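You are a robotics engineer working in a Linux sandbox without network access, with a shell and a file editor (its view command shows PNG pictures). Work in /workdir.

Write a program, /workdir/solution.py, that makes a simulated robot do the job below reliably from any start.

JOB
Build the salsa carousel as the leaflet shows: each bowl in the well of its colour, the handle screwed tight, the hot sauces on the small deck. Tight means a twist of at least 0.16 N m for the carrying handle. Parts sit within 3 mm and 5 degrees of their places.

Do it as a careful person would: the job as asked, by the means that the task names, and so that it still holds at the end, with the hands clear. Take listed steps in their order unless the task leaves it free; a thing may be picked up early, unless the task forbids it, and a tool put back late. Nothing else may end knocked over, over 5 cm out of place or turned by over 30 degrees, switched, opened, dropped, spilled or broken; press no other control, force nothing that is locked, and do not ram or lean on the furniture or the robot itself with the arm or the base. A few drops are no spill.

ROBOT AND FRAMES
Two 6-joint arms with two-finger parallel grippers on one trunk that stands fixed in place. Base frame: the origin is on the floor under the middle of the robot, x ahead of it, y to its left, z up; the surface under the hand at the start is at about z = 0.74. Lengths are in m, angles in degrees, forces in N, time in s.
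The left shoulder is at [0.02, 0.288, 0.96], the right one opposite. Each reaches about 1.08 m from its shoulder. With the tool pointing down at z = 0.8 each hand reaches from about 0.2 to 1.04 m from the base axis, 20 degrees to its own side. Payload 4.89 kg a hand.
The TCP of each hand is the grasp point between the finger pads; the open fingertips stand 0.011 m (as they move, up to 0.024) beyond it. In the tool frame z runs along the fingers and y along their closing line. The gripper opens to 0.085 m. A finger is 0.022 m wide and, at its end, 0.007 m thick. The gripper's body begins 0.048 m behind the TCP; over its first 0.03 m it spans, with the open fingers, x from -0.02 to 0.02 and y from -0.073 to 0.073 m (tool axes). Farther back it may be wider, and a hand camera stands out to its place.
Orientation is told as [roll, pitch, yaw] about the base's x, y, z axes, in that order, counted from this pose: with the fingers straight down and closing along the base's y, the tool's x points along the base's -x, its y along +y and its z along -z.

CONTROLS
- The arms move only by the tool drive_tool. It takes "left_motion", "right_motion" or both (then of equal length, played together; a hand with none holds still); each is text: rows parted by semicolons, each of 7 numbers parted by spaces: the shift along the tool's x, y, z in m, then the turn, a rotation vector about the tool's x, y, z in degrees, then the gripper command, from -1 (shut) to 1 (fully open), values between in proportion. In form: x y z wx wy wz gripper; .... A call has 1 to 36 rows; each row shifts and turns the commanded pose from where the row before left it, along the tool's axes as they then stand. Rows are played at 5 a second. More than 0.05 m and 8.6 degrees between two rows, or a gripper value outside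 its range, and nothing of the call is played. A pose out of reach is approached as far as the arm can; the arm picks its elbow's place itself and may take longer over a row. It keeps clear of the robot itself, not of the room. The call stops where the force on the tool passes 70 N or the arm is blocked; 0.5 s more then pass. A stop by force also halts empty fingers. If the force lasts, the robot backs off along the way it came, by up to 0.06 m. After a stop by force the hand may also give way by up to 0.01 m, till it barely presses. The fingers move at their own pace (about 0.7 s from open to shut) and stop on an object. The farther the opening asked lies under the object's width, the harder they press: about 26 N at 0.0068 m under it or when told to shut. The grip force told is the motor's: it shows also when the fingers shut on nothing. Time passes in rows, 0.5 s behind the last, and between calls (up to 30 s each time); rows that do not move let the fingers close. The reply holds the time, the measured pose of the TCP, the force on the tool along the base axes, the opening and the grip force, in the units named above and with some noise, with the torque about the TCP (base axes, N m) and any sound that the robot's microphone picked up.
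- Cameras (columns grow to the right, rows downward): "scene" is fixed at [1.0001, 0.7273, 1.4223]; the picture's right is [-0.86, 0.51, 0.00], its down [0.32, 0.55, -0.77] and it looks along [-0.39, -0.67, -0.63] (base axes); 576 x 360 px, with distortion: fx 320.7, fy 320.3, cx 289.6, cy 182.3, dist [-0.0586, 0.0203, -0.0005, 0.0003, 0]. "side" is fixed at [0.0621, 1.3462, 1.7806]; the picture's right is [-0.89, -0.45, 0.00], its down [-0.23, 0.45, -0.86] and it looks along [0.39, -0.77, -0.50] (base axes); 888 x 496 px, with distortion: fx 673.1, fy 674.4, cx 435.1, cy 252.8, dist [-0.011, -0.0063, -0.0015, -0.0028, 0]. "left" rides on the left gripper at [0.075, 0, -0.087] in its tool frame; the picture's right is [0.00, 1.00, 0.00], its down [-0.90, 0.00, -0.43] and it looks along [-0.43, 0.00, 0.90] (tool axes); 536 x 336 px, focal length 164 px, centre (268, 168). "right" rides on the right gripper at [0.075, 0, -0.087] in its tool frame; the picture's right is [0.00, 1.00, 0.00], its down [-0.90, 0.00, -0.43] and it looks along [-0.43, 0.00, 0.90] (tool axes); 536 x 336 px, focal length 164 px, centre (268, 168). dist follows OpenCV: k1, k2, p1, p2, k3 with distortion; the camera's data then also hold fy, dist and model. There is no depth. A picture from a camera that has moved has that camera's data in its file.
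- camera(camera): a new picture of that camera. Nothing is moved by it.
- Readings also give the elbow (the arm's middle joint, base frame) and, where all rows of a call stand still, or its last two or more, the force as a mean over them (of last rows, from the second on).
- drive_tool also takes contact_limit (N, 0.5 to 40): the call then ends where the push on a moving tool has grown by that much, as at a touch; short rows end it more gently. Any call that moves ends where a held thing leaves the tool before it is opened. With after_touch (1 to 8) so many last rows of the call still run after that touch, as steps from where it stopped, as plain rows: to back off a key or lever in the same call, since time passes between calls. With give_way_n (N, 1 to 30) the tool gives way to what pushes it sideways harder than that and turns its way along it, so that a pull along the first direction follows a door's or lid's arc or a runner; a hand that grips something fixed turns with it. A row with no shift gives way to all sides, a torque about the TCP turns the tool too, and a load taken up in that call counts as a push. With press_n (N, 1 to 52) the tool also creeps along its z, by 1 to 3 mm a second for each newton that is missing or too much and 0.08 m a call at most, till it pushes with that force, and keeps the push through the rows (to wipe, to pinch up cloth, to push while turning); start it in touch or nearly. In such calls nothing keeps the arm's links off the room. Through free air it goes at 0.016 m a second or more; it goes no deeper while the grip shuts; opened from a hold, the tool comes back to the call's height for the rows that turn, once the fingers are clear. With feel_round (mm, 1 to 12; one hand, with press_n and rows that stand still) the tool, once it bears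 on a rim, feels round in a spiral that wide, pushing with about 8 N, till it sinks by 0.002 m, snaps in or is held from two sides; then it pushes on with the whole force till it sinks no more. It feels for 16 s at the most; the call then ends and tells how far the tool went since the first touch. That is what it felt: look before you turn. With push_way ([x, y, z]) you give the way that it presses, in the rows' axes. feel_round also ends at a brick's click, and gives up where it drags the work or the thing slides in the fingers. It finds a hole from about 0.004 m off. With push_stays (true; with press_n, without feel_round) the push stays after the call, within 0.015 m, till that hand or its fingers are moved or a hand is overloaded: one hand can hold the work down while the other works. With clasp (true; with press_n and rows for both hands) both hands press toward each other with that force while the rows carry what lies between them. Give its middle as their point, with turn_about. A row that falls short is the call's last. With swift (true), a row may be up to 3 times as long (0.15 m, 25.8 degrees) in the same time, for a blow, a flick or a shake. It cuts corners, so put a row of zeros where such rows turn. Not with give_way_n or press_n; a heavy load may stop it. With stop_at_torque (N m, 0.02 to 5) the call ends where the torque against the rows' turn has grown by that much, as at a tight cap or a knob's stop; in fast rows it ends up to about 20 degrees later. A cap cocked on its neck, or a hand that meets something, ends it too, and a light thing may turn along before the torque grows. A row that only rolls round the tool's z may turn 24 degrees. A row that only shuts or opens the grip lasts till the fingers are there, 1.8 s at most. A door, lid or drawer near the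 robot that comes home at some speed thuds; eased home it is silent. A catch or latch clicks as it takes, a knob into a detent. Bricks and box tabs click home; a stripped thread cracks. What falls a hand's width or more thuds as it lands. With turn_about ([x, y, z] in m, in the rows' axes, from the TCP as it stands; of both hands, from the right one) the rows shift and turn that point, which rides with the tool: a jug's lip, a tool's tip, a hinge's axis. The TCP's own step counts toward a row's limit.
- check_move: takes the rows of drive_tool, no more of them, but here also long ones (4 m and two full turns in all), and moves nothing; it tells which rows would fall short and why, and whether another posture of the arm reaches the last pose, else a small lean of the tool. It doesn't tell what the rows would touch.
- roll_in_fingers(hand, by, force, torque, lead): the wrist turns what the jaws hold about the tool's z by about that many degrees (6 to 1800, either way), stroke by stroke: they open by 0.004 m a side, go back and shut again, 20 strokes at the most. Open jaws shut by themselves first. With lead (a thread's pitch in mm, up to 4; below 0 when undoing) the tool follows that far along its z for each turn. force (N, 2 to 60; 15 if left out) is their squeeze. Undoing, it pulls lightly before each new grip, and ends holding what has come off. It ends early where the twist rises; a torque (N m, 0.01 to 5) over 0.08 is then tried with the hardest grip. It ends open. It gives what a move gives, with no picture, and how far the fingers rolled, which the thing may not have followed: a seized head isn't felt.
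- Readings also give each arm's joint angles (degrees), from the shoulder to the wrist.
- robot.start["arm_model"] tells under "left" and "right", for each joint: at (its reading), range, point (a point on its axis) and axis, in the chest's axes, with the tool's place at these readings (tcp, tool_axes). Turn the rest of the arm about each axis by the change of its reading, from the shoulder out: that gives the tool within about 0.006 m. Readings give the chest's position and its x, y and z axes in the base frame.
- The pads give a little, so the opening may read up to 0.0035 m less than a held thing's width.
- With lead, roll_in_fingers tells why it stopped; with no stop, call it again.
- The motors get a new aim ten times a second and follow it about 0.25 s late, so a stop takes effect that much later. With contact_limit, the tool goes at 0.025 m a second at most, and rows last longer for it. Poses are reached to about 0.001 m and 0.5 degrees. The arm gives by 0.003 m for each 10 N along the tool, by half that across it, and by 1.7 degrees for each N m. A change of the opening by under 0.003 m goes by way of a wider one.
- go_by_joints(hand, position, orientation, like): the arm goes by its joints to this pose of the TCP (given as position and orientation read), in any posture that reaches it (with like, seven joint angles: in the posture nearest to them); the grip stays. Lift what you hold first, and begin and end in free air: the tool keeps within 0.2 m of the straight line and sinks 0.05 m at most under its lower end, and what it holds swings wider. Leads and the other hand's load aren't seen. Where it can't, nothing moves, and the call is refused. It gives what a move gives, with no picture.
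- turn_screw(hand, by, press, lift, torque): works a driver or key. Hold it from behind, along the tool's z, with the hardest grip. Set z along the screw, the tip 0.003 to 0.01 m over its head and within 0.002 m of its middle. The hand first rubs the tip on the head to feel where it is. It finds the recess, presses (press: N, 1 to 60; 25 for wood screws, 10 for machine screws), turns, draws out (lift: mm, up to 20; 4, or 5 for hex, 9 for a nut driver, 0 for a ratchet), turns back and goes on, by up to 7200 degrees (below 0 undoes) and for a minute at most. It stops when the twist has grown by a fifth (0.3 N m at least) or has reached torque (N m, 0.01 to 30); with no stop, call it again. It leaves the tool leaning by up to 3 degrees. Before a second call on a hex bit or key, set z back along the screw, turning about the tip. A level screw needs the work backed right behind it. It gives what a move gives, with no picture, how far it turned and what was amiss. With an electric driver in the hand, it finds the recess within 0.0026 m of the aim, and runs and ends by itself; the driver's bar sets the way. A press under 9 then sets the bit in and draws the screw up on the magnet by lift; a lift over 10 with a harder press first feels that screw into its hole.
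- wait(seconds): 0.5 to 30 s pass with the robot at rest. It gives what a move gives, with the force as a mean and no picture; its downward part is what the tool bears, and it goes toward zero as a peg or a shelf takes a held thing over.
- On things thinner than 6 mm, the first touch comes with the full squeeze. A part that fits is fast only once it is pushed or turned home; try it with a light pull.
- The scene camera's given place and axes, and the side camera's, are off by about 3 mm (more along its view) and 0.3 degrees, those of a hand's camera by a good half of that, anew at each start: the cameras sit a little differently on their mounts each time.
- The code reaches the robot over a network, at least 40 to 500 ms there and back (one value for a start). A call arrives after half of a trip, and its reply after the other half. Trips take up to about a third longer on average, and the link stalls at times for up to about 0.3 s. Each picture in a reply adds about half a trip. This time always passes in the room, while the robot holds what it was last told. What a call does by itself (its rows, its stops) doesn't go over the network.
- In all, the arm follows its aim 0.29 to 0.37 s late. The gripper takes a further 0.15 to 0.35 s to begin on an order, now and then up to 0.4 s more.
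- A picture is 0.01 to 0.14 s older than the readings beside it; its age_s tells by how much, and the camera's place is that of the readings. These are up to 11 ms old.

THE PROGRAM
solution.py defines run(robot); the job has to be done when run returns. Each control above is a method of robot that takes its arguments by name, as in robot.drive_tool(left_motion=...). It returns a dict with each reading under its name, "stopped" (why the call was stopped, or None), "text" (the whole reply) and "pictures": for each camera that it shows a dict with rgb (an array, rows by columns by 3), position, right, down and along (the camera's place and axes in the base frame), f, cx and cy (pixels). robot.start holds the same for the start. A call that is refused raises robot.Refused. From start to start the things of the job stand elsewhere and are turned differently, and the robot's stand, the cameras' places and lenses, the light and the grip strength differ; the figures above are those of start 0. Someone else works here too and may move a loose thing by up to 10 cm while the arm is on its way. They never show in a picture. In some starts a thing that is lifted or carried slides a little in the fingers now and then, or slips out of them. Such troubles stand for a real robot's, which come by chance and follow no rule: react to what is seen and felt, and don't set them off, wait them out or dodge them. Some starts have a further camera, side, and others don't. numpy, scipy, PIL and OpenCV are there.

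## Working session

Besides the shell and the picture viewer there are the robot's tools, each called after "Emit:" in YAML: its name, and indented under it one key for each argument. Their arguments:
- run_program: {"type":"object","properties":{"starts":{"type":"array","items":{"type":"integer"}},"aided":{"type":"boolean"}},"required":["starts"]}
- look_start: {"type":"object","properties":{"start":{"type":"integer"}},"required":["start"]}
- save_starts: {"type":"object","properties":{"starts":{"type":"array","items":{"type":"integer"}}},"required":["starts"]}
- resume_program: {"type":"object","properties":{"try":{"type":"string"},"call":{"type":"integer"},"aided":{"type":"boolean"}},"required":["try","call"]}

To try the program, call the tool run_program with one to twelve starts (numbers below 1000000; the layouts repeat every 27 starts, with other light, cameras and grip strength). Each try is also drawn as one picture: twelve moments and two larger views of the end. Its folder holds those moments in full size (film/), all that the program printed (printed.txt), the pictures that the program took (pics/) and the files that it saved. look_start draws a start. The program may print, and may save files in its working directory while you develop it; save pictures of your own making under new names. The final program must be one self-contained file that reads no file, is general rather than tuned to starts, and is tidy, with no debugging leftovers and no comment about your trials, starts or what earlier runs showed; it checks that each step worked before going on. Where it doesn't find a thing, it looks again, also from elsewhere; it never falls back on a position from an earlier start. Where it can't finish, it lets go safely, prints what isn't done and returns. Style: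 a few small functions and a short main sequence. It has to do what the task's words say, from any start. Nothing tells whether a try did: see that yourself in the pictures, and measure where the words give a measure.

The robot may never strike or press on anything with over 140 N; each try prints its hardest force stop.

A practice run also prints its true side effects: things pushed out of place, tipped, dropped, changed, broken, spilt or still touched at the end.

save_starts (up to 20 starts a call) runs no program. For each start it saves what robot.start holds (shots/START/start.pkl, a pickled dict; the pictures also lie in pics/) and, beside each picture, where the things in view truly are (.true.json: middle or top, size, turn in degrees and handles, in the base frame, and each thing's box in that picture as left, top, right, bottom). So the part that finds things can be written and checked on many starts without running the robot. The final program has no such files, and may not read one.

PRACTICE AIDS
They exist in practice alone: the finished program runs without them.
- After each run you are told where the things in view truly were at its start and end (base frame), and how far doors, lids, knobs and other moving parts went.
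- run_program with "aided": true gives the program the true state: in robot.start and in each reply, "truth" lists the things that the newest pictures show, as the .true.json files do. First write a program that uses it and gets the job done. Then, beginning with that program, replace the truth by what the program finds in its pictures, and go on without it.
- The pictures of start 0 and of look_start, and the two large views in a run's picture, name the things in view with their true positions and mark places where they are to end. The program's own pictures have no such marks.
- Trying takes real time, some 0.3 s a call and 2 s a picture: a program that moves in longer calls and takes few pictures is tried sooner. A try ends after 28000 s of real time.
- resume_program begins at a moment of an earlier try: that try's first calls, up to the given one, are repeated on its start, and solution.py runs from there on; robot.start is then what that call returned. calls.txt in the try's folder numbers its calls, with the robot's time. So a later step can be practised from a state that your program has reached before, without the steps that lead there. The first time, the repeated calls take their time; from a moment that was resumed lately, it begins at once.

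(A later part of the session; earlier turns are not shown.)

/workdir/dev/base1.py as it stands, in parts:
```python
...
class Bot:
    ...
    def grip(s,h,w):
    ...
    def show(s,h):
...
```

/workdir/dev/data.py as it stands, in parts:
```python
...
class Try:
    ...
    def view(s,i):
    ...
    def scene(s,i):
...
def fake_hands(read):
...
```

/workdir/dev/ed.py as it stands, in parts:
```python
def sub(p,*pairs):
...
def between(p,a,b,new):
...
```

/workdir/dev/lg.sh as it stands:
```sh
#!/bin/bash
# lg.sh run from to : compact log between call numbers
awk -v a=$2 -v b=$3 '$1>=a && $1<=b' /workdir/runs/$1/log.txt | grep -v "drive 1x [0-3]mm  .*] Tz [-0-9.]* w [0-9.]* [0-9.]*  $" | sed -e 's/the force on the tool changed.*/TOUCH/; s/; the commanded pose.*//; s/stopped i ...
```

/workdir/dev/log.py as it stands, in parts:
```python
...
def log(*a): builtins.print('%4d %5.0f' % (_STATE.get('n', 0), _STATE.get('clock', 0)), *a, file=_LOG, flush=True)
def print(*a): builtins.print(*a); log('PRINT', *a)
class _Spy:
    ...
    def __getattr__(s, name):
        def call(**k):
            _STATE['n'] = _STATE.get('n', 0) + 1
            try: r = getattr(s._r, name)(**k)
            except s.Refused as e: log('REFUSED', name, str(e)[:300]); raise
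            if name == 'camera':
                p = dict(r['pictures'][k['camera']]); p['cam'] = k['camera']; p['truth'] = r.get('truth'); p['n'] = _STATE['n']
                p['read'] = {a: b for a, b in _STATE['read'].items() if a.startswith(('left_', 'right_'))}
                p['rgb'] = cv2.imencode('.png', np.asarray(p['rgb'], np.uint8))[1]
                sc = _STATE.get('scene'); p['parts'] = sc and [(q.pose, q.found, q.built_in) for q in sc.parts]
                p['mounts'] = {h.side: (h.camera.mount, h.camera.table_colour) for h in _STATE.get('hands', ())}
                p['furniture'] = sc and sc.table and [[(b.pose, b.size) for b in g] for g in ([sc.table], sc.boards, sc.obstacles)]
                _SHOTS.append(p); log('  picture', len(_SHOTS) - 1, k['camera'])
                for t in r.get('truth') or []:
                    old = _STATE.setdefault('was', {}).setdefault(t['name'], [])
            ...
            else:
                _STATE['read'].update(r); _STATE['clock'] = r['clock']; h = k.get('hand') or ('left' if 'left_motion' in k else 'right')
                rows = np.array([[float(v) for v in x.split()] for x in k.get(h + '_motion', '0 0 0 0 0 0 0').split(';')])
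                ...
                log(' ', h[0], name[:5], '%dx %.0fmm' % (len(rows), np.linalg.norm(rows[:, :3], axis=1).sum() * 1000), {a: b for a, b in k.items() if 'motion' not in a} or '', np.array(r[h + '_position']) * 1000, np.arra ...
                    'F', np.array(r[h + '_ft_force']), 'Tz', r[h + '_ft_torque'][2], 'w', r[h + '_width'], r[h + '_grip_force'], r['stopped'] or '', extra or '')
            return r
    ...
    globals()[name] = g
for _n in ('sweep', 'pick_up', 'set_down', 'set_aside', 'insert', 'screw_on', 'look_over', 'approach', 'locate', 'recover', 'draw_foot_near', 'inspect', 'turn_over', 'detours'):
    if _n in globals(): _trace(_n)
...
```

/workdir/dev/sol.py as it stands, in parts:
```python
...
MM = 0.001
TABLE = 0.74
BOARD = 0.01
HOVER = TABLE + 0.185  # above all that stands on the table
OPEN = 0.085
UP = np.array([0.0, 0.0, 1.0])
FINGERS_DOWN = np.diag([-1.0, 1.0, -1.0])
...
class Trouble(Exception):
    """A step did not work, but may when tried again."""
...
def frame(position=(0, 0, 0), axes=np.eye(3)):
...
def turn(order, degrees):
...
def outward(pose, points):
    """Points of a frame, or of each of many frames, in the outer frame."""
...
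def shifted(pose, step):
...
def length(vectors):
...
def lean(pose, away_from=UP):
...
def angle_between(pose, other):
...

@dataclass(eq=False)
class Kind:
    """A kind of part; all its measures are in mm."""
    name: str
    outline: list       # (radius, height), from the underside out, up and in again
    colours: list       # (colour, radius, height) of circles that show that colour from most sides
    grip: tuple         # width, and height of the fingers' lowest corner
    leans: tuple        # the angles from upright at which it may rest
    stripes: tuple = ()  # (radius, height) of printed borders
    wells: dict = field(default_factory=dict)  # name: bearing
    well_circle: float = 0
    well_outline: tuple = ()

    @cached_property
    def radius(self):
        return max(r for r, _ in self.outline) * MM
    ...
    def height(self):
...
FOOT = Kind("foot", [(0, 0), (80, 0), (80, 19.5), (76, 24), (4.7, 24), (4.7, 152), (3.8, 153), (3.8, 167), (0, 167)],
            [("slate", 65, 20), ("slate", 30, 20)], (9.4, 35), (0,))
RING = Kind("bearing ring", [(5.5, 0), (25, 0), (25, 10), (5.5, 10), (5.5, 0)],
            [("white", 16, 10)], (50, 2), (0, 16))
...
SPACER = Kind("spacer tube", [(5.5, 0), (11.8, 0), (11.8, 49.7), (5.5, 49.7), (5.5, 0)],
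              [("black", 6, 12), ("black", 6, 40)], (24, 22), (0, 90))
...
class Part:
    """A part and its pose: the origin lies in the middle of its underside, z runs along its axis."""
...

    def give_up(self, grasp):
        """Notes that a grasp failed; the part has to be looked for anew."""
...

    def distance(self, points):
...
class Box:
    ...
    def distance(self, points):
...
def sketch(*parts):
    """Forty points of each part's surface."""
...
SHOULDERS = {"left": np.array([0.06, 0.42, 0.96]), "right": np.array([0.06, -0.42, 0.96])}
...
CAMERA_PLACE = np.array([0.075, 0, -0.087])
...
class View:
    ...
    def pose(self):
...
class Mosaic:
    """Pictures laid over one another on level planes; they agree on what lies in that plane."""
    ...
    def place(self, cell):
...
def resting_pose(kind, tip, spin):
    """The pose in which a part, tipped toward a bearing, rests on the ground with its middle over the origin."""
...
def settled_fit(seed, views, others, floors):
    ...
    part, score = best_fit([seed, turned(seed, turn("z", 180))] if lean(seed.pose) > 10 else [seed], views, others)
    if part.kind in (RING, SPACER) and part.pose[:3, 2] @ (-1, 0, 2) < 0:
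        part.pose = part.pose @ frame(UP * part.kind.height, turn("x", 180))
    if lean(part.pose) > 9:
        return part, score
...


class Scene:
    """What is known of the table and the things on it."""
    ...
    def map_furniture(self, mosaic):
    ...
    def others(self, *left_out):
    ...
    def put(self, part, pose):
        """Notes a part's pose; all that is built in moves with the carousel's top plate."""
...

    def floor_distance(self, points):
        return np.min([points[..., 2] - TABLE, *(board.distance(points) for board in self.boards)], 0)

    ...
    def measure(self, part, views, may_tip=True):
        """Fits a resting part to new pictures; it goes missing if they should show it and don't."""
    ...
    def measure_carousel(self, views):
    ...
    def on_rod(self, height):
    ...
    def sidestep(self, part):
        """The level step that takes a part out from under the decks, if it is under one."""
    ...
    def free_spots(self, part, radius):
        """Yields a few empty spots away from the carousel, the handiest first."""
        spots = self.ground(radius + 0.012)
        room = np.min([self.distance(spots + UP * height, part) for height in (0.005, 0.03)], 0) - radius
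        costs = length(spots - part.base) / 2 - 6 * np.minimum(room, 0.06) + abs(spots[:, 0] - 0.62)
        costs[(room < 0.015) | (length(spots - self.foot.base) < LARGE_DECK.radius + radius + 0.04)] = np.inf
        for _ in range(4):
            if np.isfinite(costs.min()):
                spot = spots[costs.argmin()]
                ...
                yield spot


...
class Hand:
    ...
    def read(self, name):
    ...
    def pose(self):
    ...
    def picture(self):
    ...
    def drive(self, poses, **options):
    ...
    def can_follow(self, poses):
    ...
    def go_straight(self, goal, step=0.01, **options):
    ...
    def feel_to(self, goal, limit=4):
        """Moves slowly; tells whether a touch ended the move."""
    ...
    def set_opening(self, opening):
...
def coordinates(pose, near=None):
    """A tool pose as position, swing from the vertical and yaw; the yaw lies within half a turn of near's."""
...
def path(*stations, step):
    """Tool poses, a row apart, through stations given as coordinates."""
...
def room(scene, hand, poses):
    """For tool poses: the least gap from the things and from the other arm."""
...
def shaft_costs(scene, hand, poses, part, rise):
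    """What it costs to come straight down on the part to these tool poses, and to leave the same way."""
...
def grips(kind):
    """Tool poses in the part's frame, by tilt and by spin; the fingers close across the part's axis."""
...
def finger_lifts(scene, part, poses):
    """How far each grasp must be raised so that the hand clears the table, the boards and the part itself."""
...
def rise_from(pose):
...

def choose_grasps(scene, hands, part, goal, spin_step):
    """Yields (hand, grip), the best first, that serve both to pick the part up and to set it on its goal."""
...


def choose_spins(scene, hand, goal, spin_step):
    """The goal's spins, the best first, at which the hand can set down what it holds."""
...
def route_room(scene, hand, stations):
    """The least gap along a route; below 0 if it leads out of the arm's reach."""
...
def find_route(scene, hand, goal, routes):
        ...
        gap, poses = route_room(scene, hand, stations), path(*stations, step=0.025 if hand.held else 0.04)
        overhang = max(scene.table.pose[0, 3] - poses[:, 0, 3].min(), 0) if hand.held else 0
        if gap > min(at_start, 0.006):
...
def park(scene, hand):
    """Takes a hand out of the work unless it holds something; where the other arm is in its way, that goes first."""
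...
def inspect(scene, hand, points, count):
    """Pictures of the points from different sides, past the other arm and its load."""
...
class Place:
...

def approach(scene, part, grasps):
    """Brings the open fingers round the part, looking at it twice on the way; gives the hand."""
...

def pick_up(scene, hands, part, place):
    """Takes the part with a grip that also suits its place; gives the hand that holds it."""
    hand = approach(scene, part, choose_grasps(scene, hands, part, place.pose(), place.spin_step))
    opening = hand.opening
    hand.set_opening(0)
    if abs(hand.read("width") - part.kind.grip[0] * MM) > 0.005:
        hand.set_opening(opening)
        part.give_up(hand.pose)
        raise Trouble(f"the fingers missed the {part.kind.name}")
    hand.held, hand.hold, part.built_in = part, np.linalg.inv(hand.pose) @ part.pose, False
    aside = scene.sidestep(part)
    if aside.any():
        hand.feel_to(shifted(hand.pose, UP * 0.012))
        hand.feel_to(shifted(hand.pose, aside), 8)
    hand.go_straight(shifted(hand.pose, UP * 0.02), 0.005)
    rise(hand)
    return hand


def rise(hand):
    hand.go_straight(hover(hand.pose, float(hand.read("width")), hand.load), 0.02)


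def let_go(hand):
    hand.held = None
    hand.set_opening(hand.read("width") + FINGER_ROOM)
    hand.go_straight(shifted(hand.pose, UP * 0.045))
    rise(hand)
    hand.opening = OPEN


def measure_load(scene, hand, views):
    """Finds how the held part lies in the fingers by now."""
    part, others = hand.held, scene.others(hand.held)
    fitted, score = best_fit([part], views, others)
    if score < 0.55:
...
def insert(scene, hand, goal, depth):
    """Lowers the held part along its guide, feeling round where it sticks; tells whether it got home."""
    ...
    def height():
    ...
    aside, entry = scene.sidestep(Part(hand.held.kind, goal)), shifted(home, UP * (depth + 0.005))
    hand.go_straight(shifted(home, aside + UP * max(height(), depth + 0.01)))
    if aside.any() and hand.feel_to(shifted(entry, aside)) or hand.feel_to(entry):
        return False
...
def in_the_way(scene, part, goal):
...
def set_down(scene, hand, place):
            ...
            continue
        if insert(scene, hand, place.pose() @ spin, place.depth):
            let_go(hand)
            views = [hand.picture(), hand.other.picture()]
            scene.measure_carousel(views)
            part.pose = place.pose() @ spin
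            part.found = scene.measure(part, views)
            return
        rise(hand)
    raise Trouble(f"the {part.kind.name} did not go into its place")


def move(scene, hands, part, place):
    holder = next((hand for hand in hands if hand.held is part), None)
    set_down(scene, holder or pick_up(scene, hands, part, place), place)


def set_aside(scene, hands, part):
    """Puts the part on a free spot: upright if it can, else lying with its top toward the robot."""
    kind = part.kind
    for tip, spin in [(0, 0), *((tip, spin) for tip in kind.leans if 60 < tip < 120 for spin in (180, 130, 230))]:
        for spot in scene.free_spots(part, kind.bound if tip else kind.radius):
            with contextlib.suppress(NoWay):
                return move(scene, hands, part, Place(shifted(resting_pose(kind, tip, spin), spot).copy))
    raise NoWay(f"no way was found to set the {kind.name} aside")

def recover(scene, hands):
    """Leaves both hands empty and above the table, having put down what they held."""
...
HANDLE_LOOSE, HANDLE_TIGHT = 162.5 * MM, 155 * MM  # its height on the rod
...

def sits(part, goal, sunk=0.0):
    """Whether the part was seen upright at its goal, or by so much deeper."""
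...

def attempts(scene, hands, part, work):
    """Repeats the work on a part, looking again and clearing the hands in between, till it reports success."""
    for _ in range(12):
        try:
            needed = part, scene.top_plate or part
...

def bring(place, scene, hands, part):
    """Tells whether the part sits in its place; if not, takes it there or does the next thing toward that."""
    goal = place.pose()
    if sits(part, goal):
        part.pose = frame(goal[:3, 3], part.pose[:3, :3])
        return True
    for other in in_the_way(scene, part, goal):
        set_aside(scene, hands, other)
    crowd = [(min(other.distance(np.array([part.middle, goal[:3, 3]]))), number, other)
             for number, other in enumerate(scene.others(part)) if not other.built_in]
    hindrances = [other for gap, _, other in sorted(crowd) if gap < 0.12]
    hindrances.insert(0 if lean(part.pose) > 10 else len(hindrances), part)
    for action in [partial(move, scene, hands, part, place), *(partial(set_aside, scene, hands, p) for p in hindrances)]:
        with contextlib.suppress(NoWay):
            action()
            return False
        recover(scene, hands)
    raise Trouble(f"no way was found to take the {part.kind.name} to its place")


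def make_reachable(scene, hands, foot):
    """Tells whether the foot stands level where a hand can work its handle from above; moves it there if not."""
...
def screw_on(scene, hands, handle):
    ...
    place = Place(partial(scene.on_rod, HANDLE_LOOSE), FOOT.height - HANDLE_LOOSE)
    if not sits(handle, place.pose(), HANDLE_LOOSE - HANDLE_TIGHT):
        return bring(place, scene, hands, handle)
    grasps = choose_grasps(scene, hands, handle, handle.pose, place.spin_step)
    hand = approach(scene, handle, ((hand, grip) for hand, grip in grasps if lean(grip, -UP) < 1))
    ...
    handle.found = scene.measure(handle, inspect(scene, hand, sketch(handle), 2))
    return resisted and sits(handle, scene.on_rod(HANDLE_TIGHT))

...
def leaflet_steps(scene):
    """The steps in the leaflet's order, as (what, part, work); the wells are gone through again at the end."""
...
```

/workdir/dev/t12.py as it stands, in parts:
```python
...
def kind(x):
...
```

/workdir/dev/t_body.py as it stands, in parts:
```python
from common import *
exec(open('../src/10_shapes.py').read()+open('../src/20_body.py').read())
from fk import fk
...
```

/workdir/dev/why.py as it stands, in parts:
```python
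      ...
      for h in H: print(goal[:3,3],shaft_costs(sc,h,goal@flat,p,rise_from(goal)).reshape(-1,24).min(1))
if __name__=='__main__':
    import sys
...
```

```bash
cd /workdir && W=190 dev/lg.sh 017_start123 150 246 "picture\|LOCATE\|w 0.08\|INSPECT" | head -50; echo; W=190 dev/lg.sh 017_start122 218 241 "picture\|LOCATE\|w 0.08\|INSPECT";  W=190 dev/lg.sh 017_start122 298 351 "picture\|LOCATE\|w 0.08\|INSPECT"
```

```text
 150 257 r drive 8x 35mm cl4 [ 716.5 -224.6 790.5] [-0.2 -0.2 12.7] F [-0.7 -0.1 -0.5] Tz 0.03 w 0.0412 0.0 
 152 260 r drive 5x 20mm [ 716.1 -224.5 810.7] [-0.2 -0.2 12.7] F [-0.3 -0.1 -0.6] Tz 0.01 w 0.0253 34.5 
 153 263 r drive 8x 155mm [ 717.1 -225.1 965.4] [-0.2 -0.2 12.7] F [-0.1 -0.1 -1.9] Tz 0.04 w 0.0253 34.4 
 153 263 SET_DOWN right
 155 265 r drive 3x 62mm [ 675.1 -272.6 964.9] [-0.2 0. 14.8] F [-0.1 0.3 -1.9] Tz 0.0 w 0.0253 34.8 
 158 270 TRUE new place small deck [0.675, -0.272, 0.942] tilt 0
 162 274 fit small deck [ 675. -271.7 925.6] lean 0.5 TRUE err [-0.1 0.2 0.6] tilt 0 moved [0.1 0.7 0.7] sup 0.70 3 views
 162 274 fit foot [698.8 -49.2 740. ] lean 0.0 TRUE err [0.7 0.8 0.5] tilt 0 moved [-0.2 0.5 -0. ] sup 0.68 3 views
 162 274 INSERT right
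 164 277 r drive 32x 158mm cl4 [ 675.4 -272.1 965. ] [-0.3 0. 14.3] F [-0.4 0.5 -1.5] Tz 0.01 w 0.0253 34.6 {'right hand out of reach, approached as far as the arm can': 'row 1 (row 1: the a
 176 294 fit small deck [ 675. -272.3 924.9] lean 0.3 TRUE err [-0. 0.8 0.9] tilt 1 moved [-0.1 0.1 0.1] sup 0.70 3 views
 176 294 fit foot [698.8 -49. 740. ] lean 0.0 TRUE err [0.8 1. 0.5] tilt 0 moved [ 0.1 0.2 -0. ] sup 0.70 3 views
 176 294 INSERT right
 178 297 r drive 32x 158mm cl4 [ 675.1 -271.8 961.7] [-0.1 -0.4 14.4] F [-0.4 -0.1 -1.8] Tz 0.0 w 0.0247 34.7 {'right hand out of reach, approached as far as the arm can': 'row 2 (row 2: the
 190 314 fit small deck [ 675.4 -272.5 924.9] lean 0.4 TRUE err [0.4 0.6 0.9] tilt 1 moved [-0. -0. -0.1] sup 0.70 3 views
 190 314 fit foot [698.8 -49.2 740. ] lean 0.1 TRUE err [0.7 0.8 0.5] tilt 0 moved [-0.1 -0.2 -0. ] sup 0.70 3 views
 190 314 INSERT right
 192 317 r drive 32x 157mm cl4 [ 675.6 -272.6 961.7] [-0.1 -0.4 14.9] F [ 0.4 0.2 -1.2] Tz 0.02 w 0.0247 34.8 {'right hand out of reach, approached as far as the arm can': 'row 2 (row 2: the
 204 334 fit small deck [ 675.7 -272.6 924.8] lean 0.5 TRUE err [0.6 0.5 0.8] tilt 1 moved [ 0.1 -0.1 0.1] sup 0.71 3 views
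 204 334 fit foot [698.8 -49.2 740. ] lean 0.1 TRUE err [0.7 0.9 0.5] tilt 0 moved [ 0. 0.1 -0. ] sup 0.70 3 views
 204 334 INSERT right
 206 337 r drive 32x 158mm cl4 [ 675.2 -272.2 961.9] [-0.1 -0.4 15.4] F [ 0.8 0.2 -0.4] Tz 0.0 w 0.0247 35.1 {'right hand out of reach, approached as far as the arm can': 'row 2 (row 2: the 
 207 338 PRINT Trying again: the small deck did not go into its place.
 207 338 RECOVER
 210 342 SET_ASIDE small deck
 210 342 SET_DOWN right
 221 357 fit small deck [ 674.9 -272.3 924.8] lean 0.3 TRUE err [-0. 0.8 0.8] tilt 0 moved [ 0.1 -0.1 0. ] sup 0.71 3 views
 221 357 fit foot [698.8 -49.5 740. ] lean 0.1 TRUE err [0.7 0.6 0.5] tilt 0 moved [ 0. -0.3 -0. ] sup 0.70 3 views
 221 357 INSERT right
 223 360 r drive 32x 158mm cl4 [ 675.4 -272.1 960.6] [-0.1 -0.4 14.9] F [ 0.1 -0.2 -1.7] Tz 0.01 w 0.0247 35.2 {'right hand out of reach, approached as far as the arm can': 'row 2 (row 2: th
 224 361 r drive 1x 4mm [ 675.5 -272.5 964.9] [-0.1 -0.4 14.9] F [ 0.5 -0.5 -0.9] Tz -0.02 w 0.0247 34.2 
 235 378 fit small deck [ 674.5 -272.1 924.9] lean 0.4 TRUE err [ 0.5 -0. 0.9] tilt 1 moved [-0. -0.1 -0.2] sup 0.75 3 views
 235 378 fit foot [698.7 -49.5 740. ] lean 0.1 TRUE err [0.6 0.5 0.5] tilt 0 moved [-0.1 -0. -0. ] sup 0.69 3 views
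 235 378 INSERT right
 237 387 r drive 32x 157mm cl4 [ 674.6 -272.9 808. ] [-0.3 0.1 15.3] F [ 0. 0.6 -1. ] Tz -0.02 w 0.0247 34.4 
 239 389 r drive 3x 10mm cl4 [ 675.2 -271.8 796. ] [ 0. -0.3 15.3] F [ 0.3 0.1 -1.5] Tz 0.02 w 0.0247 34.9 
 240 391 r drive 2x 8mm cl4 [ 675.5 -272.1 790.4] [-0.2 0.1 15.8] F [ 0.2 -0.1 0.6] Tz -0.03 w 0.0247 34.6 2: TOUCH
 242 394 r drive 5x 45mm [ 675.1 -271.5 834.9] [-0.2 0.1 15.8] F [0.5 0.1 0.1] Tz 0.01 w 0.041 0.0 
 243 396 r drive 6x 114mm [ 675.3 -272.2 948.4] [-0.2 0. 15.8] F [0.4 0.4 0.1] Tz 0.02 w 0.041 0.0 
 244 396 TRUE new place small deck [0.675, -0.272, 0.767] tilt 0
 245 396 fit foot [698.6 -49.4 740. ] lean 0.1 TRUE err [0.4 0.6 0.5] tilt 0 moved [-0.2 0.1 -0. ] sup 0.65 2 views
 245 396 fit small deck [ 675.3 -271.9 750. ] lean 0.0 TRUE err [0.3 0.1 0. ] tilt 0 moved [0.3 0.1 0. ] sup 0.80 2 views
 245 396 fit small deck [ 675.3 -271.9 750.2] lean 0.1 TRUE err [0.3 0.1 0.2] tilt 0 moved [0.3 0.1 0.2] sup 0.80 2 views
 246 399 SET_ASIDE hot sauce
 246 399 PICK_UP hot sauce
 246 399 APPROACH hot sauce

 218 421 l drive 8x 36mm cl4 [561.9 100.9 775.5] [-0.1 0. 0. ] F [-0.4 0.9 -0.3] Tz 0.03 w 0.0733 0.0 
 220 426 l drive 5x 20mm [563. 101.4 795. ] [-0.1 -0.1 0. ] F [-0.1 -0.7 -0.5] Tz 0.01 w 0.0574 26.9 
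 221 428 l drive 9x 166mm [561.7 102. 961.6] [-0.1 0. 0. ] F [-0.4 -0.1 -0.3] Tz 0.0 w 0.0574 26.7 
 221 428 SET_DOWN left
 223 431 l drive 7x 158mm [719.5 112.6 961.5] [ -0.1 0.2 -14.8] F [-0.4 0.1 -1. ] Tz 0.01 w 0.0574 26.4 
 226 436 TRUE new place yellow salsa bowl [0.719, 0.112, 0.944] tilt 0
 230 440 fit yellow bowl [718.4 113. 925.8] lean 1.1 TRUE err [-0.3 0.9 -0.1] tilt 0 moved [-0.7 1.3 0.3] sup 0.55 3 views
 230 440 fit large deck [740.2 38. 773.9] lean 0.0 TRUE err [ 0.2 -0. -0.1] tilt 0 moved [ 0.4 0.2 -0. ] sup 0.67 3 views
 230 440 INSERT left
 232 449 l drive 26x 126mm cl4 [720.9 113.1 833. ] [ -0.1 -1.3 -14.8] F [ 0. -0.4 -0.6] Tz -0.02 w 0.0574 26.4 
 234 452 l drive 3x 10mm cl4 [719.1 113. 824. ] [ -0.5 -0.9 -14.8] F [0.9 0.7 0.1] Tz -0.02 w 0.0574 26.7 
 235 453 l drive 2x 8mm cl4 [720.7 112.5 816.3] [ -0.3 -1.2 -14.9] F [-0.7 0.3 1.8] Tz 0.0 w 0.0574 26.2 
 237 457 l drive 5x 45mm [721.1 111.5 861.2] [ -0.3 -1.4 -14.9] F [0.3 1. 0.2] Tz 0.0 w 0.0741 0.0 
 238 458 l drive 4x 80mm [720.7 113.3 940.8] [ -0.3 -1.3 -14.9] F [-0.3 1. 0.4] Tz -0.02 w 0.0741 0.1 
 239 458 TRUE new place yellow salsa bowl [0.721, 0.112, 0.8] tilt 0
 240 458 fit large deck [739.7 38. 773.9] lean 0.0 TRUE err [ 0.7 0. -0.1] tilt 0 moved [-0.5 0. -0. ] sup 0.65 2 views
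 240 458 fit yellow bowl [722.1 112.9 781.9] lean 0.0 TRUE err [1.2 0.9 0.1] tilt 0 moved [ 1.6 -0.8 -0. ] sup 0.55 2 views
 240 458 fit yellow bowl [722. 111.4 779.2] lean 4.1 TRUE err [ 1.8 0.4 -2.7] tilt 0 moved [ 1.4 -2.2 -2.8] sup 0.63 2 views
 240 458 PICK_UP yellow bowl
 240 458 APPROACH yellow bowl
 298 568 r drive 5x 20mm [ 601.5 -529.3 795. ] [ 0.8 53.8 94. ] F [-0.1 -0.1 0.1] Tz 0.03 w 0.0575 26.9 
 299 571 r drive 9x 168mm [ 601.7 -529.4 963. ] [ 0.9 53.8 94. ] F [-0.6 -0.1 -0.2] Tz 0.02 w 0.0575 26.8 
 299 571 SET_DOWN right
 301 580 r drive 36x 618mm [817.7 49.4 958.6] [ 0. 59.8 -75.8] F [ 0.1 -0.5 0. ] Tz 0.01 w 0.0575 26.6 
 304 585 TRUE new place green salsa bowl [0.815, 0.059, 0.942] tilt 6
 308 589 fit green bowl [816.1 60.3 924. ] lean 5.0 TRUE err [ 1. -0.3 0. ] tilt 6 moved [1.3 3.5 1.3] sup 0.68 3 views
 308 589 fit large deck [739.2 37.9 773.9] lean 0.1 TRUE err [ 0.3 -0.1 -0.1] tilt 0 moved [-0.6 0.1 -0. ] sup 0.69 1 views
 308 589 INSERT right
 309 592 r drive 2x 1mm [818.3 48.1 958.9] [ -2.9 54.9 -78.3] F [-0.8 0.1 -0.6] Tz 0.0 w 0.0575 26.5 
 310 598 r drive 26x 125mm cl4 [817.2 49.3 833.5] [ -2.2 55. -77.7] F [-0.6 -0.5 0.1] Tz 0.01 w 0.0575 26.3 
 312 601 r drive 3x 10mm cl4 [816.1 48. 822.5] [ -2.2 55. -77.7] F [-0.6 0.8 -0.9] Tz 0.03 w 0.0575 26.6 
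 313 603 r drive 2x 8mm cl4 [816.7 49.3 816. ] [ -2.2 55.1 -77.7] F [ 0.5 -0.3 0.2] Tz -0.02 w 0.0575 27.1 2: TOUCH
 315 606 r drive 5x 45mm [816.4 49.1 860.8] [ -3. 54.9 -78.3] F [-0.5 -0.7 0.3] Tz -0.01 w 0.0735 0.0 
 316 608 r drive 5x 82mm [816.2 49.7 944.1] [ -3. 54.9 -78.3] F [-1.5 0.9 -0.3] Tz -0.01 w 0.0735 0.0 
 317 608 TRUE new place green salsa bowl [0.814, 0.058, 0.8] tilt 0
 318 608 fit large deck [739.5 38.4 773.9] lean 0.1 TRUE err [ 0.5 0.4 -0.1] tilt 0 moved [ 0.3 0.5 -0. ] sup 0.58 1 views
 318 608 fit green bowl [814.7 57.3 781.8] lean 0.1 TRUE err [ 0.7 -0.7 -0. ] tilt 0 moved [ 0.9 -5.1 -0. ] sup 0.62 2 views
 318 608 fit green bowl [815. 57.4 781.5] lean 0.4 TRUE err [ 0.8 -0.7 -0.4] tilt 0 moved [ 1.2 -5. -0.4] sup 0.62 2 views
 318 608 PICK_UP green bowl
 318 608 APPROACH green bowl
 323 620 fit green bowl [815. 58.2 781.8] lean 0.1 TRUE err [ 1. 0.2 -0. ] tilt 0 moved [0.3 0.9 0. ] sup 0.57 1 views
 324 625 l drive 18x 89mm cl4 [812.9 58.7 854.4] [ 0. -14.9 -27.2] F [ 0.8 -0.9 0.7] Tz 0.0 w 0.0731 0.0 
 325 625 fit green bowl [814.6 57.7 781.8] lean 0.0 TRUE err [ 0.6 -0.3 -0. ] tilt 0 moved [-0.4 -0.5 -0. ] sup 0.62 1 views
 326 628 l drive 7x 34mm cl4 [813.3 60.1 819.5] [ 0. -14.9 -26.7] F [ 0.5 -0.5 0.4] Tz 0.02 w 0.0731 0.0 
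 328 632 l drive 5x 20mm [812.9 60.2 840.4] [ 0. -14.9 -26.7] F [ 1.2 0.6 -1.1] Tz -0.04 w 0.0578 27.5 
 329 635 l drive 7x 123mm [810.8 60.3 962.6] [ 0. -14.9 -26.7] F [-0.4 -0.4 -0.9] Tz -0.03 w 0.0578 27.3 
 329 635 SET_DOWN left
 331 637 l drive 3x 4mm [811.7 63.6 963.6] [ 0.4 -14.9 -12. ] F [ 0.8 -0.4 -1. ] Tz -0.01 w 0.0578 26.6 
 338 645 fit green bowl [812.3 63.3 926.7] lean 2.7 TRUE err [-1. -0.3 0.8] tilt 0 moved [-2. 1.6 1.3] sup 0.60 3 views
 338 645 fit large deck [740. 38.4 773.9] lean 0.1 TRUE err [-0. 0.4 -0.1] tilt 0 moved [ 0.5 0. -0. ] sup 0.68 3 views
 338 645 INSERT left
 339 647 l drive 2x 4mm [813.6 60.5 964.4] [ -0.8 -17.3 -14.3] F [-0.7 -0.7 -0.9] Tz 0.01 w 0.0578 27.1 
 340 653 l drive 26x 128mm cl4 [813.4 61.1 835.4] [ -0.7 -17.3 -14.7] F [-0.8 0.8 -0.7] Tz 0.02 w 0.0578 27.0 
 343 658 l drive 3x 10mm cl4 [813.5 59.4 826.2] [ -0.8 -17.3 -14.2] F [-0.1 -0.2 0.4] Tz -0.03 w 0.0578 26.7 
 344 659 l drive 2x 9mm cl4 [813.4 59.3 824.5] [ -0.8 -17.3 -14.2] F [-0.9 0.2 0.6] Tz 0.01 w 0.0578 26.1 2: TOUCH
 345 662 l drive 2x 0mm {'press_n': 8, 'feel_round': 3, 'push_way': [0.2973748740777859, 0.013330542463404572, 0.954667733247988]} [813.2 59.4 817.6] [ -1. -17.6 -14.9] F [-0.3 -0.7 1.9] Tz 
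 346 663 l drive 1x 1mm cl4 [813.4 58.7 817.5] [ -1. -17.6 -14.9] F [ 1.7 -0.6 1.9] Tz -0.01 w 0.0578 26.6 
 348 667 l drive 5x 45mm [813.4 58.9 862.4] [ -1. -17.6 -14.9] F [-0.6 -0.3 -0.2] Tz -0.04 w 0.074 0.0 
 349 669 l drive 5x 81mm [812.9 58.8 941.6] [ -1. -17.6 -14.9] F [ 0.3 -0.2 0.2] Tz 0.03 w 0.074 0.1 
 351 669 fit large deck [739.1 38.9 773.9] lean 0.1 TRUE err [ 0.1 0.9 -0.1] tilt 0 moved [-0.8 0.4 -0. ] sup 0.63 2 views
 351 669 fit green bowl [814.3 58.8 781.8] lean 0.1 TRUE err [ 0.3 0.8 -0. ] tilt 0 moved [-0.1 -0.4 -0. ] sup 0.48 2 views
 351 669 fit green bowl [816.1 58. 779.6] lean 2.1 TRUE err [ 1.7 0.6 -2.2] tilt 0 moved [ 1.6 -1.2 -2.2] sup 0.54 2 views
 351 669 PICK_UP red bowl
 351 669 APPROACH red bowl
```

```bash
cd /workdir && awk '$1==164' runs/017_start123/log.txt | cut -c130-420; awk '$1==160' runs/017_start123/log.txt | cut -c1-120; cat > /tmp/e3.py <<'E'
import sys; sys.path.insert(0,'/workdir/dev')
from ed import *
sub('src/10_shapes.py', '''    def give_up(self, grasp):''', '''    def swap_ends(self):
        """Counts a ring or tube, whose ends are alike, from its other end."""
        if self.kind in (RING, SPACER):
            self.pose = self.pose @ frame(UP * self.kind.height, turn("x", 180))

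    def give_up(self, grasp):''',
'''@dataclass
class Box:''', '''@dataclass
class Place:
    """Where a part is to go."""
    pose: callable          # gives the pose from what is known by now
    depth: float = 0.012    # how far above that the part first meets its guide
    spin_step: int = 15     # the part may be turned by multiples of this

    def holds(self, part, sunk=5 * MM):
        """Whether the part was seen upright in this place, or by so much deeper."""
        miss = part.base - self.pose()[:3, 3]
        return part.found and length(miss[:2]) < 4 * MM and -sunk < miss[2] < 2.7 * MM and lean(part.pose) < 5


@dataclass
class Box:''',
'''HOVER = TABLE + 0.185  # above all that stands on the table
''', '''HOVER = TABLE + 0.185  # above all that stands on the table
BRINK = 0.16  # loads are kept this far from the table's edge where there is room
''')
sub('src/40_search.py', '''    if part.kind in (RING, SPACER) and part.pose[:3, 2] @ (-1, 0, 2) < 0:
        part.pose = part.pose @ frame(UP * part.kind.height, turn("x", 180))
''', '''    if part.pose[:3, 2] @ (-1, 0, 2) < 0:
        part.swap_ends()
''',
'''        costs = length(spots - part.base) / 2 - 6 * np.minimum(room, 0.06) + abs(spots[:, 0] - 0.62)
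''', '''        costs = length(spots - part.base) / 2 - 6 * np.minimum(room, 0.06) + abs(self.from_edge(spots) - BRINK)
''', '''        for _ in range(4):
            if np.isfinite(costs.min()):''', '''        for _ in range(12):
            if np.isfinite(costs.min()):''',
'"""Yields a few empty spots', '"""Yields empty spots',
'''    def floor_distance(self, points):''', '''    def from_edge(self, points):
        return points[..., 0] - self.table.pose[0, 3]

    def floor_distance(self, points):''')
between('src/60_plans.py', 'def choose_grasps(', 'def choose_spins(', '''def choose_grasps(scene, hands, part, start, place):
    """Yields (hand, grip), the best first, that serve both to take the part from a pose and to set it in its place."""
    options, goal, turns, choices = grips(part.kind), place.pose(), 360 // place.spin_step, []
    picks = start @ options
    lifts = finger_lifts(scene, Part(part.kind, start), picks.reshape(-1, 4, 4)).reshape(options.shape[:2])
    usable = np.isfinite(lifts)
    picks[usable, 2, 3] += lifts[usable]
    for hand in hands:
        costs = 3 * lifts / min(part.kind.height / 2, 0.01) + 4 * length(start[:3, 3] - SHOULDERS[hand.side])
        costs += sum(6 * (angle_between(picks, pose) < 40) for pose in part.failed_grasps)
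        costs[usable] += shaft_costs(scene, hand, picks[usable], part, rise_from(start))
        for tilt in np.flatnonzero(np.isfinite(costs).any(1)):
            placing = shaft_costs(scene, hand, goal @ options[tilt], part, rise_from(goal))
            costs[tilt] += np.tile(placing.reshape(turns, -1).min(0), turns)
        choices += [(costs[index], hand, picks[index]) for index in zip(*np.nonzero(np.isfinite(costs)))]
    for _, hand, pick in sorted(choices, key=lambda choice: choice[0]):
        yield hand, np.linalg.inv(start) @ pick


''')
sub('src/60_plans.py', 'max(scene.table.pose[0, 3] - poses[:, 0, 3].min(), 0) if hand.held else 0', 'max(BRINK - scene.from_edge(poses[:, :3, 3]).min(), 0) if hand.held else 0')
between('src/80_handling.py', '@dataclass\nclass Place:', 'def approach(', '')
between('src/80_handling.py', 'def pick_up(', 'def rise(', '''def pick_up(scene, hands, part, place):
    """Takes the part with a grip that also suits its place; gives the hand that holds it."""
    if lean(part.pose) > 60 and not any(choose_grasps(scene, hands, part, part.pose, place)):
        part.swap_ends()
    hand = approach(scene, part, choose_grasps(scene, hands, part, part.pose, place))
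    opening = hand.opening
    hand.set_opening(0)
    if abs(hand.read("width") - part.kind.grip[0] * MM) > 0.005:
        hand.set_opening(opening)
        part.give_up(hand.pose)
        raise Trouble(f"the fingers missed the {part.kind.name}")
    hand.held, hand.hold, part.built_in = part, np.linalg.inv(hand.pose) @ part.pose, False
    aside = scene.sidestep(part)
    if aside.any():
        hand.feel_to(shifted(hand.pose, UP * 0.012))
        hand.feel_to(shifted(hand.pose, aside), 8)
    hand.go_straight(shifted(hand.pose, UP * 0.02), 0.005)
    leave_brink(scene, hand)
    rise(hand)
    return hand


def leave_brink(scene, hand):
    """Carries the load low over the table away from its edge, as far as there is room."""
    start, wanted = coordinates(hand.pose), BRINK - scene.from_edge(hand.held.middle)
    for depth, lift, slant in itertools.product(np.arange(wanted, 0.02, -0.03), (0, 0.035), (0, 0.5, -0.5, 1, -1)):
        steps = (0, 0, 0), (0, 0, lift), (depth, slant * depth, lift), (depth, slant * depth, rise_from(hand.held.pose))
        stations = [start + (*step, 0, 0, 0) for step in steps]
        poses = path(*stations[:3], step=0.012)
        if route_room(scene, hand, stations) > 0.005 and hand.can_follow(poses):
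            hand.drive(poses)
            return


''')
between('src/80_handling.py', '        if insert(scene, hand, place.pose() @ spin, place.depth):', 'def move(', '''        if insert(scene, hand, place.pose() @ spin, place.depth):
            let_go(hand)
            return check_seat(scene, hand, part, place, spin)
        rise(hand)
    raise Trouble(f"the {part.kind.name} did not go into its place")


def check_seat(scene, hand, part, place, spin):
    """Measures a part that was just set down; if it seems to sit badly, again with more pictures."""
    views = [hand.picture(), hand.other.picture()]
    for more in (0, 3):
        part.pose = place.pose() @ spin
        views += inspect(scene, hand, sketch(part), more)
        scene.measure_carousel(views)
        part.found = scene.measure(part, views)
        if place.holds(part):
            return
        park(scene, hand.other)


''')
sub('src/80_handling.py', '''    hand.go_straight(shifted(home, aside + UP * max(height(), depth + 0.01)))
''', '''    above = shifted(home, aside + UP * max(height(), depth + 0.01))
    if not hand.can_follow(np.array([above, entry, home])):
        park(scene, hand.other)
    hand.go_straight(above)
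''', '''def set_aside(scene, hands, part):
    """Puts the part on a free spot: upright if it can, else lying with its top toward the robot."""
''', '''def set_aside(scene, hands, part, onward=None):
    """Puts the part on a free spot, upright if it can; given a place onward, so that it can be taken there next."""
''', '''            with contextlib.suppress(NoWay):
                return move(scene, hands, part, Place(shifted(resting_pose(kind, tip, spin), spot).copy))
''', '''            pose = shifted(resting_pose(kind, tip, spin), spot)
            with contextlib.suppress(NoWay):
                if not onward or any(choose_grasps(scene, hands, part, pose, onward)):
                    return move(scene, hands, part, Place(pose.copy))
''')
between('src/90_job.py', 'def sits(', 'def attempts(', '')
between('src/90_job.py', 'def bring(', 'def make_reachable', '''def bring(place, scene, hands, part):
    """Tells whether the part sits in its place; if not, takes it there or does the next thing toward that."""
    goal, aside = place.pose(), partial(set_aside, scene, hands)
    if place.holds(part):
        part.pose = frame(goal[:3, 3], part.pose[:3, :3])
        return True
    for other in in_the_way(scene, part, goal):
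        aside(other)
    gaps = {other: min(other.distance(np.array([part.middle, goal[:3, 3]]))) for other in scene.others(part)}
    crowd = sorted((other for other in gaps if gaps[other] < 0.12 and not other.built_in), key=gaps.get)
    crowd.insert(0 if lean(part.pose) > 120 else len(crowd), part)
    for action in [partial(move, scene, hands, part, place), partial(aside, part, place),
                   *(partial(aside, other) for other in crowd)]:
        with contextlib.suppress(NoWay):
            action()
            return False
        recover(scene, hands)
    raise Trouble(f"no way was found to take the {part.kind.name} to its place")


''')
sub('src/90_job.py', 'if not sits(handle, place.pose(), HANDLE_LOOSE - HANDLE_TIGHT):', 'if not place.holds(handle, sunk=0.012):',
'choose_grasps(scene, hands, handle, handle.pose, place.spin_step)', 'choose_grasps(scene, hands, handle, handle.pose, place)',
'sits(handle, scene.on_rod(HANDLE_TIGHT))', 'Place(partial(scene.on_rod, HANDLE_TIGHT)).holds(handle)')
sub('dev/log.py', "'detours'):", "'detours', 'check_seat'):")
E
python3 /tmp/e3.py && ./build.sh log.py && grep -n "sits(" src/*.py; python3 -m pyflakes dev/sol.py 2>&1 | head; cd dev && export OMP_NUM_THREADS=1 OPENBLAS_NUM_THREADS=1 && cat > dry.py <<'E'
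"""Dry run of the whole planning on a surveyed scene, with a kinematic stand-in for the robot and no pictures."""
from data import *
import sys, time
class Robot(FakeRobot):
    def drive_tool(s, **k):
        side='left' if 'left_motion' in k else 'right'; h=s.H[side=='right']; P=h.pose
        for row in k[side+'_motion'].split(';'):
            v=np.array(row.split(),float); P=P@frame(v[:3],Rotation.from_rotvec(v[3:6],degrees=True).as_matrix())
        put(h,P); w=(v[6]+1)/2*OPEN; f=0
        if w<1e-3:
            p=min(s.sc.parts,key=lambda p:length(p.middle-P[:3,3])+(p.kind is FOOT)*.03+p.built_in*.02); w=p.kind.grip[0]*MM; f=25
        s.n+=1
        return {'stopped':None,side+'_width':round(w,4),side+'_grip_force':f}
class V:
    def __init__(s,h): s.eye=outward(h.pose,CAMERA_PLACE)
Hand.picture=lambda h:V(h); Scene.measure=lambda *a,**k:True; Scene.confirm=lambda *a:None; sol.measure_load=lambda *a:None
def tr(name,show):
    f=getattr(sol,name)
    def g(*a,**k):
        out=f(*a,**k); print(show(out,*a),end='',flush=True); return out
    setattr(sol,name,g)
tr('approach',lambda h,sc,p,g:' %s%s%.0f'%(p.kind.name[:3],h.side[0].upper(),lean(h.pose,-UP)))
tr('insert',lambda o,sc,h,goal,d:'>%.0f%s'%(lean(h.pose,-UP),'' if length((goal[:3,3]-sc.foot.base)[:2])<.1 else '(aside %.0f)'%lean(goal)))
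_lb=sol.leave_brink
def lb(sc,h):
    a=sc.from_edge(h.held.middle); _lb(sc,h); b=sc.from_edge(h.held.middle)
    if a<.1: print('[%.0f-%.0f]'%(a*100,b*100),end='')
sol.leave_brink=lb
def dry(r,change=None):
    T=Try(r); i=next((i for i,s in enumerate(T.S) if s['parts'] and s['parts'][0][1]),None)
    sc=T.scene(i); sc.map_furniture(Mosaic([T.view(k) for k in range(i)])); H=fake_hands(T.S[i-1]['read'])
    R=Robot(); R.H,R.sc,R.n=H,sc,0
    for h in H: h.robot=R
    if change: change(sc)
    print(r,int(r.split('start')[1])%27,end=':'); t=time.time()
    try:
        for st in leaflet_steps(sc): attempts(sc,H,*st[1:])
        for h in H: park(sc,h)
        print(' OK %.0fs'%(time.time()-t)); return True
    except (Impossible,Trouble) as e: print(' FAIL',e)
Robot.roll_in_fingers=lambda s,**k:{'stopped':'tight'}
if __name__=='__main__':
    seen=set()
    for d in sorted(glob.glob('/workdir/runs/%s/shots.pkl'%sys.argv[1]))[::-1]:
        r=d.split('/')[3]; l=int(r.split('start')[1])%27
        if l not in seen: seen.add(l); dry(r)
E
(timeout 560 python3 dry.py '017*' > /tmp/d1.txt 2>&1 & timeout 560 python3 dry.py '01[56]*' > /tmp/d2.txt 2>&1; wait); cut -c1-420 /tmp/d1.txt /tmp/d2.txt
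```

```text
4.6  {'right hand out of reach, approached as far as the arm can': 'row 1 (row 1: the arm would meet the other arm; short by 0.005 m and 0.0 degrees)'}
 160   274   l drive 14x 296mm  [ 435.3 -195.2 1047.7] [-49.6  -0.1  89.3] F [ 0.4  0.5 -0.4] Tz 0.0 w 0.0852 0.1  
python3.13: No module named pyflakes
017_start130 22: beaR19Trying again: the bearing ring slipped out of the fingers.
Traceback (most recent call last):
  File "/workdir/dev/dry.py", line 46, in <module>
    if l not in seen: seen.add(l); dry(r)
                                   ~~~^^^
  File "/workdir/dev/dry.py", line 37, in dry
    for st in leaflet_steps(sc): attempts(sc,H,*st[1:])
                                 ~~~~~~~~^^^^^^^^^^^^^^
  File "/workdir/dev/sol.py", line 1442, in attempts
    locate(scene, hands, *needed)
    ~~~~~~^^^^^^^^^^^^^^^^^^^^^^^
  File "/workdir/dev/sol.py", line 1225, in locate
    search(inspect(scene, hand, part.base * (1, 1, 0) + circle(0.1, TABLE + 0.05)[0], 4))
    ~~~~~~^^^^^^^^^^^^^^^^^^^^^^^^^^^^^^^^^^^^^^^^^^^^^^^^^^^^^^^^^^^^^^^^^^^^^^^^^^^^^^^
  File "/workdir/dev/sol.py", line 1217, in search
    mosaic = Mosaic(views)
  File "/workdir/dev/sol.py", line 575, in __init__
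    self.tones = [np.int16(1000 * view.tones(cv2.GaussianBlur(np.float32(view.rgb), (0, 0), 0.7))) for view in views]
                                  ^^^^^^^^^^
AttributeError: 'V' object has no attribute 'tones'
016_start93 12: beaR35Trying again: the bearing ring slipped out of the fingers.
Traceback (most recent call last):
  File "/workdir/dev/dry.py", line 46, in <module>
    if l not in seen: seen.add(l); dry(r)
                                   ~~~^^^
  File "/workdir/dev/dry.py", line 37, in dry
    for st in leaflet_steps(sc): attempts(sc,H,*st[1:])
                                 ~~~~~~~~^^^^^^^^^^^^^^
  File "/workdir/dev/sol.py", line 1442, in attempts
    locate(scene, hands, *needed)
    ~~~~~~^^^^^^^^^^^^^^^^^^^^^^^
  File "/workdir/dev/sol.py", line 1225, in locate
    search(inspect(scene, hand, part.base * (1, 1, 0) + circle(0.1, TABLE + 0.05)[0], 4))
    ~~~~~~^^^^^^^^^^^^^^^^^^^^^^^^^^^^^^^^^^^^^^^^^^^^^^^^^^^^^^^^^^^^^^^^^^^^^^^^^^^^^^^
  File "/workdir/dev/sol.py", line 1217, in search
    mosaic = Mosaic(views)
  File "/workdir/dev/sol.py", line 575, in __init__
    self.tones = [np.int16(1000 * view.tones(cv2.GaussianBlur(np.float32(view.rgb), (0, 0), 0.7))) for view in views]
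                                  ^^^^^^^^^^
AttributeError: 'V' object has no attribute 'tones'
```

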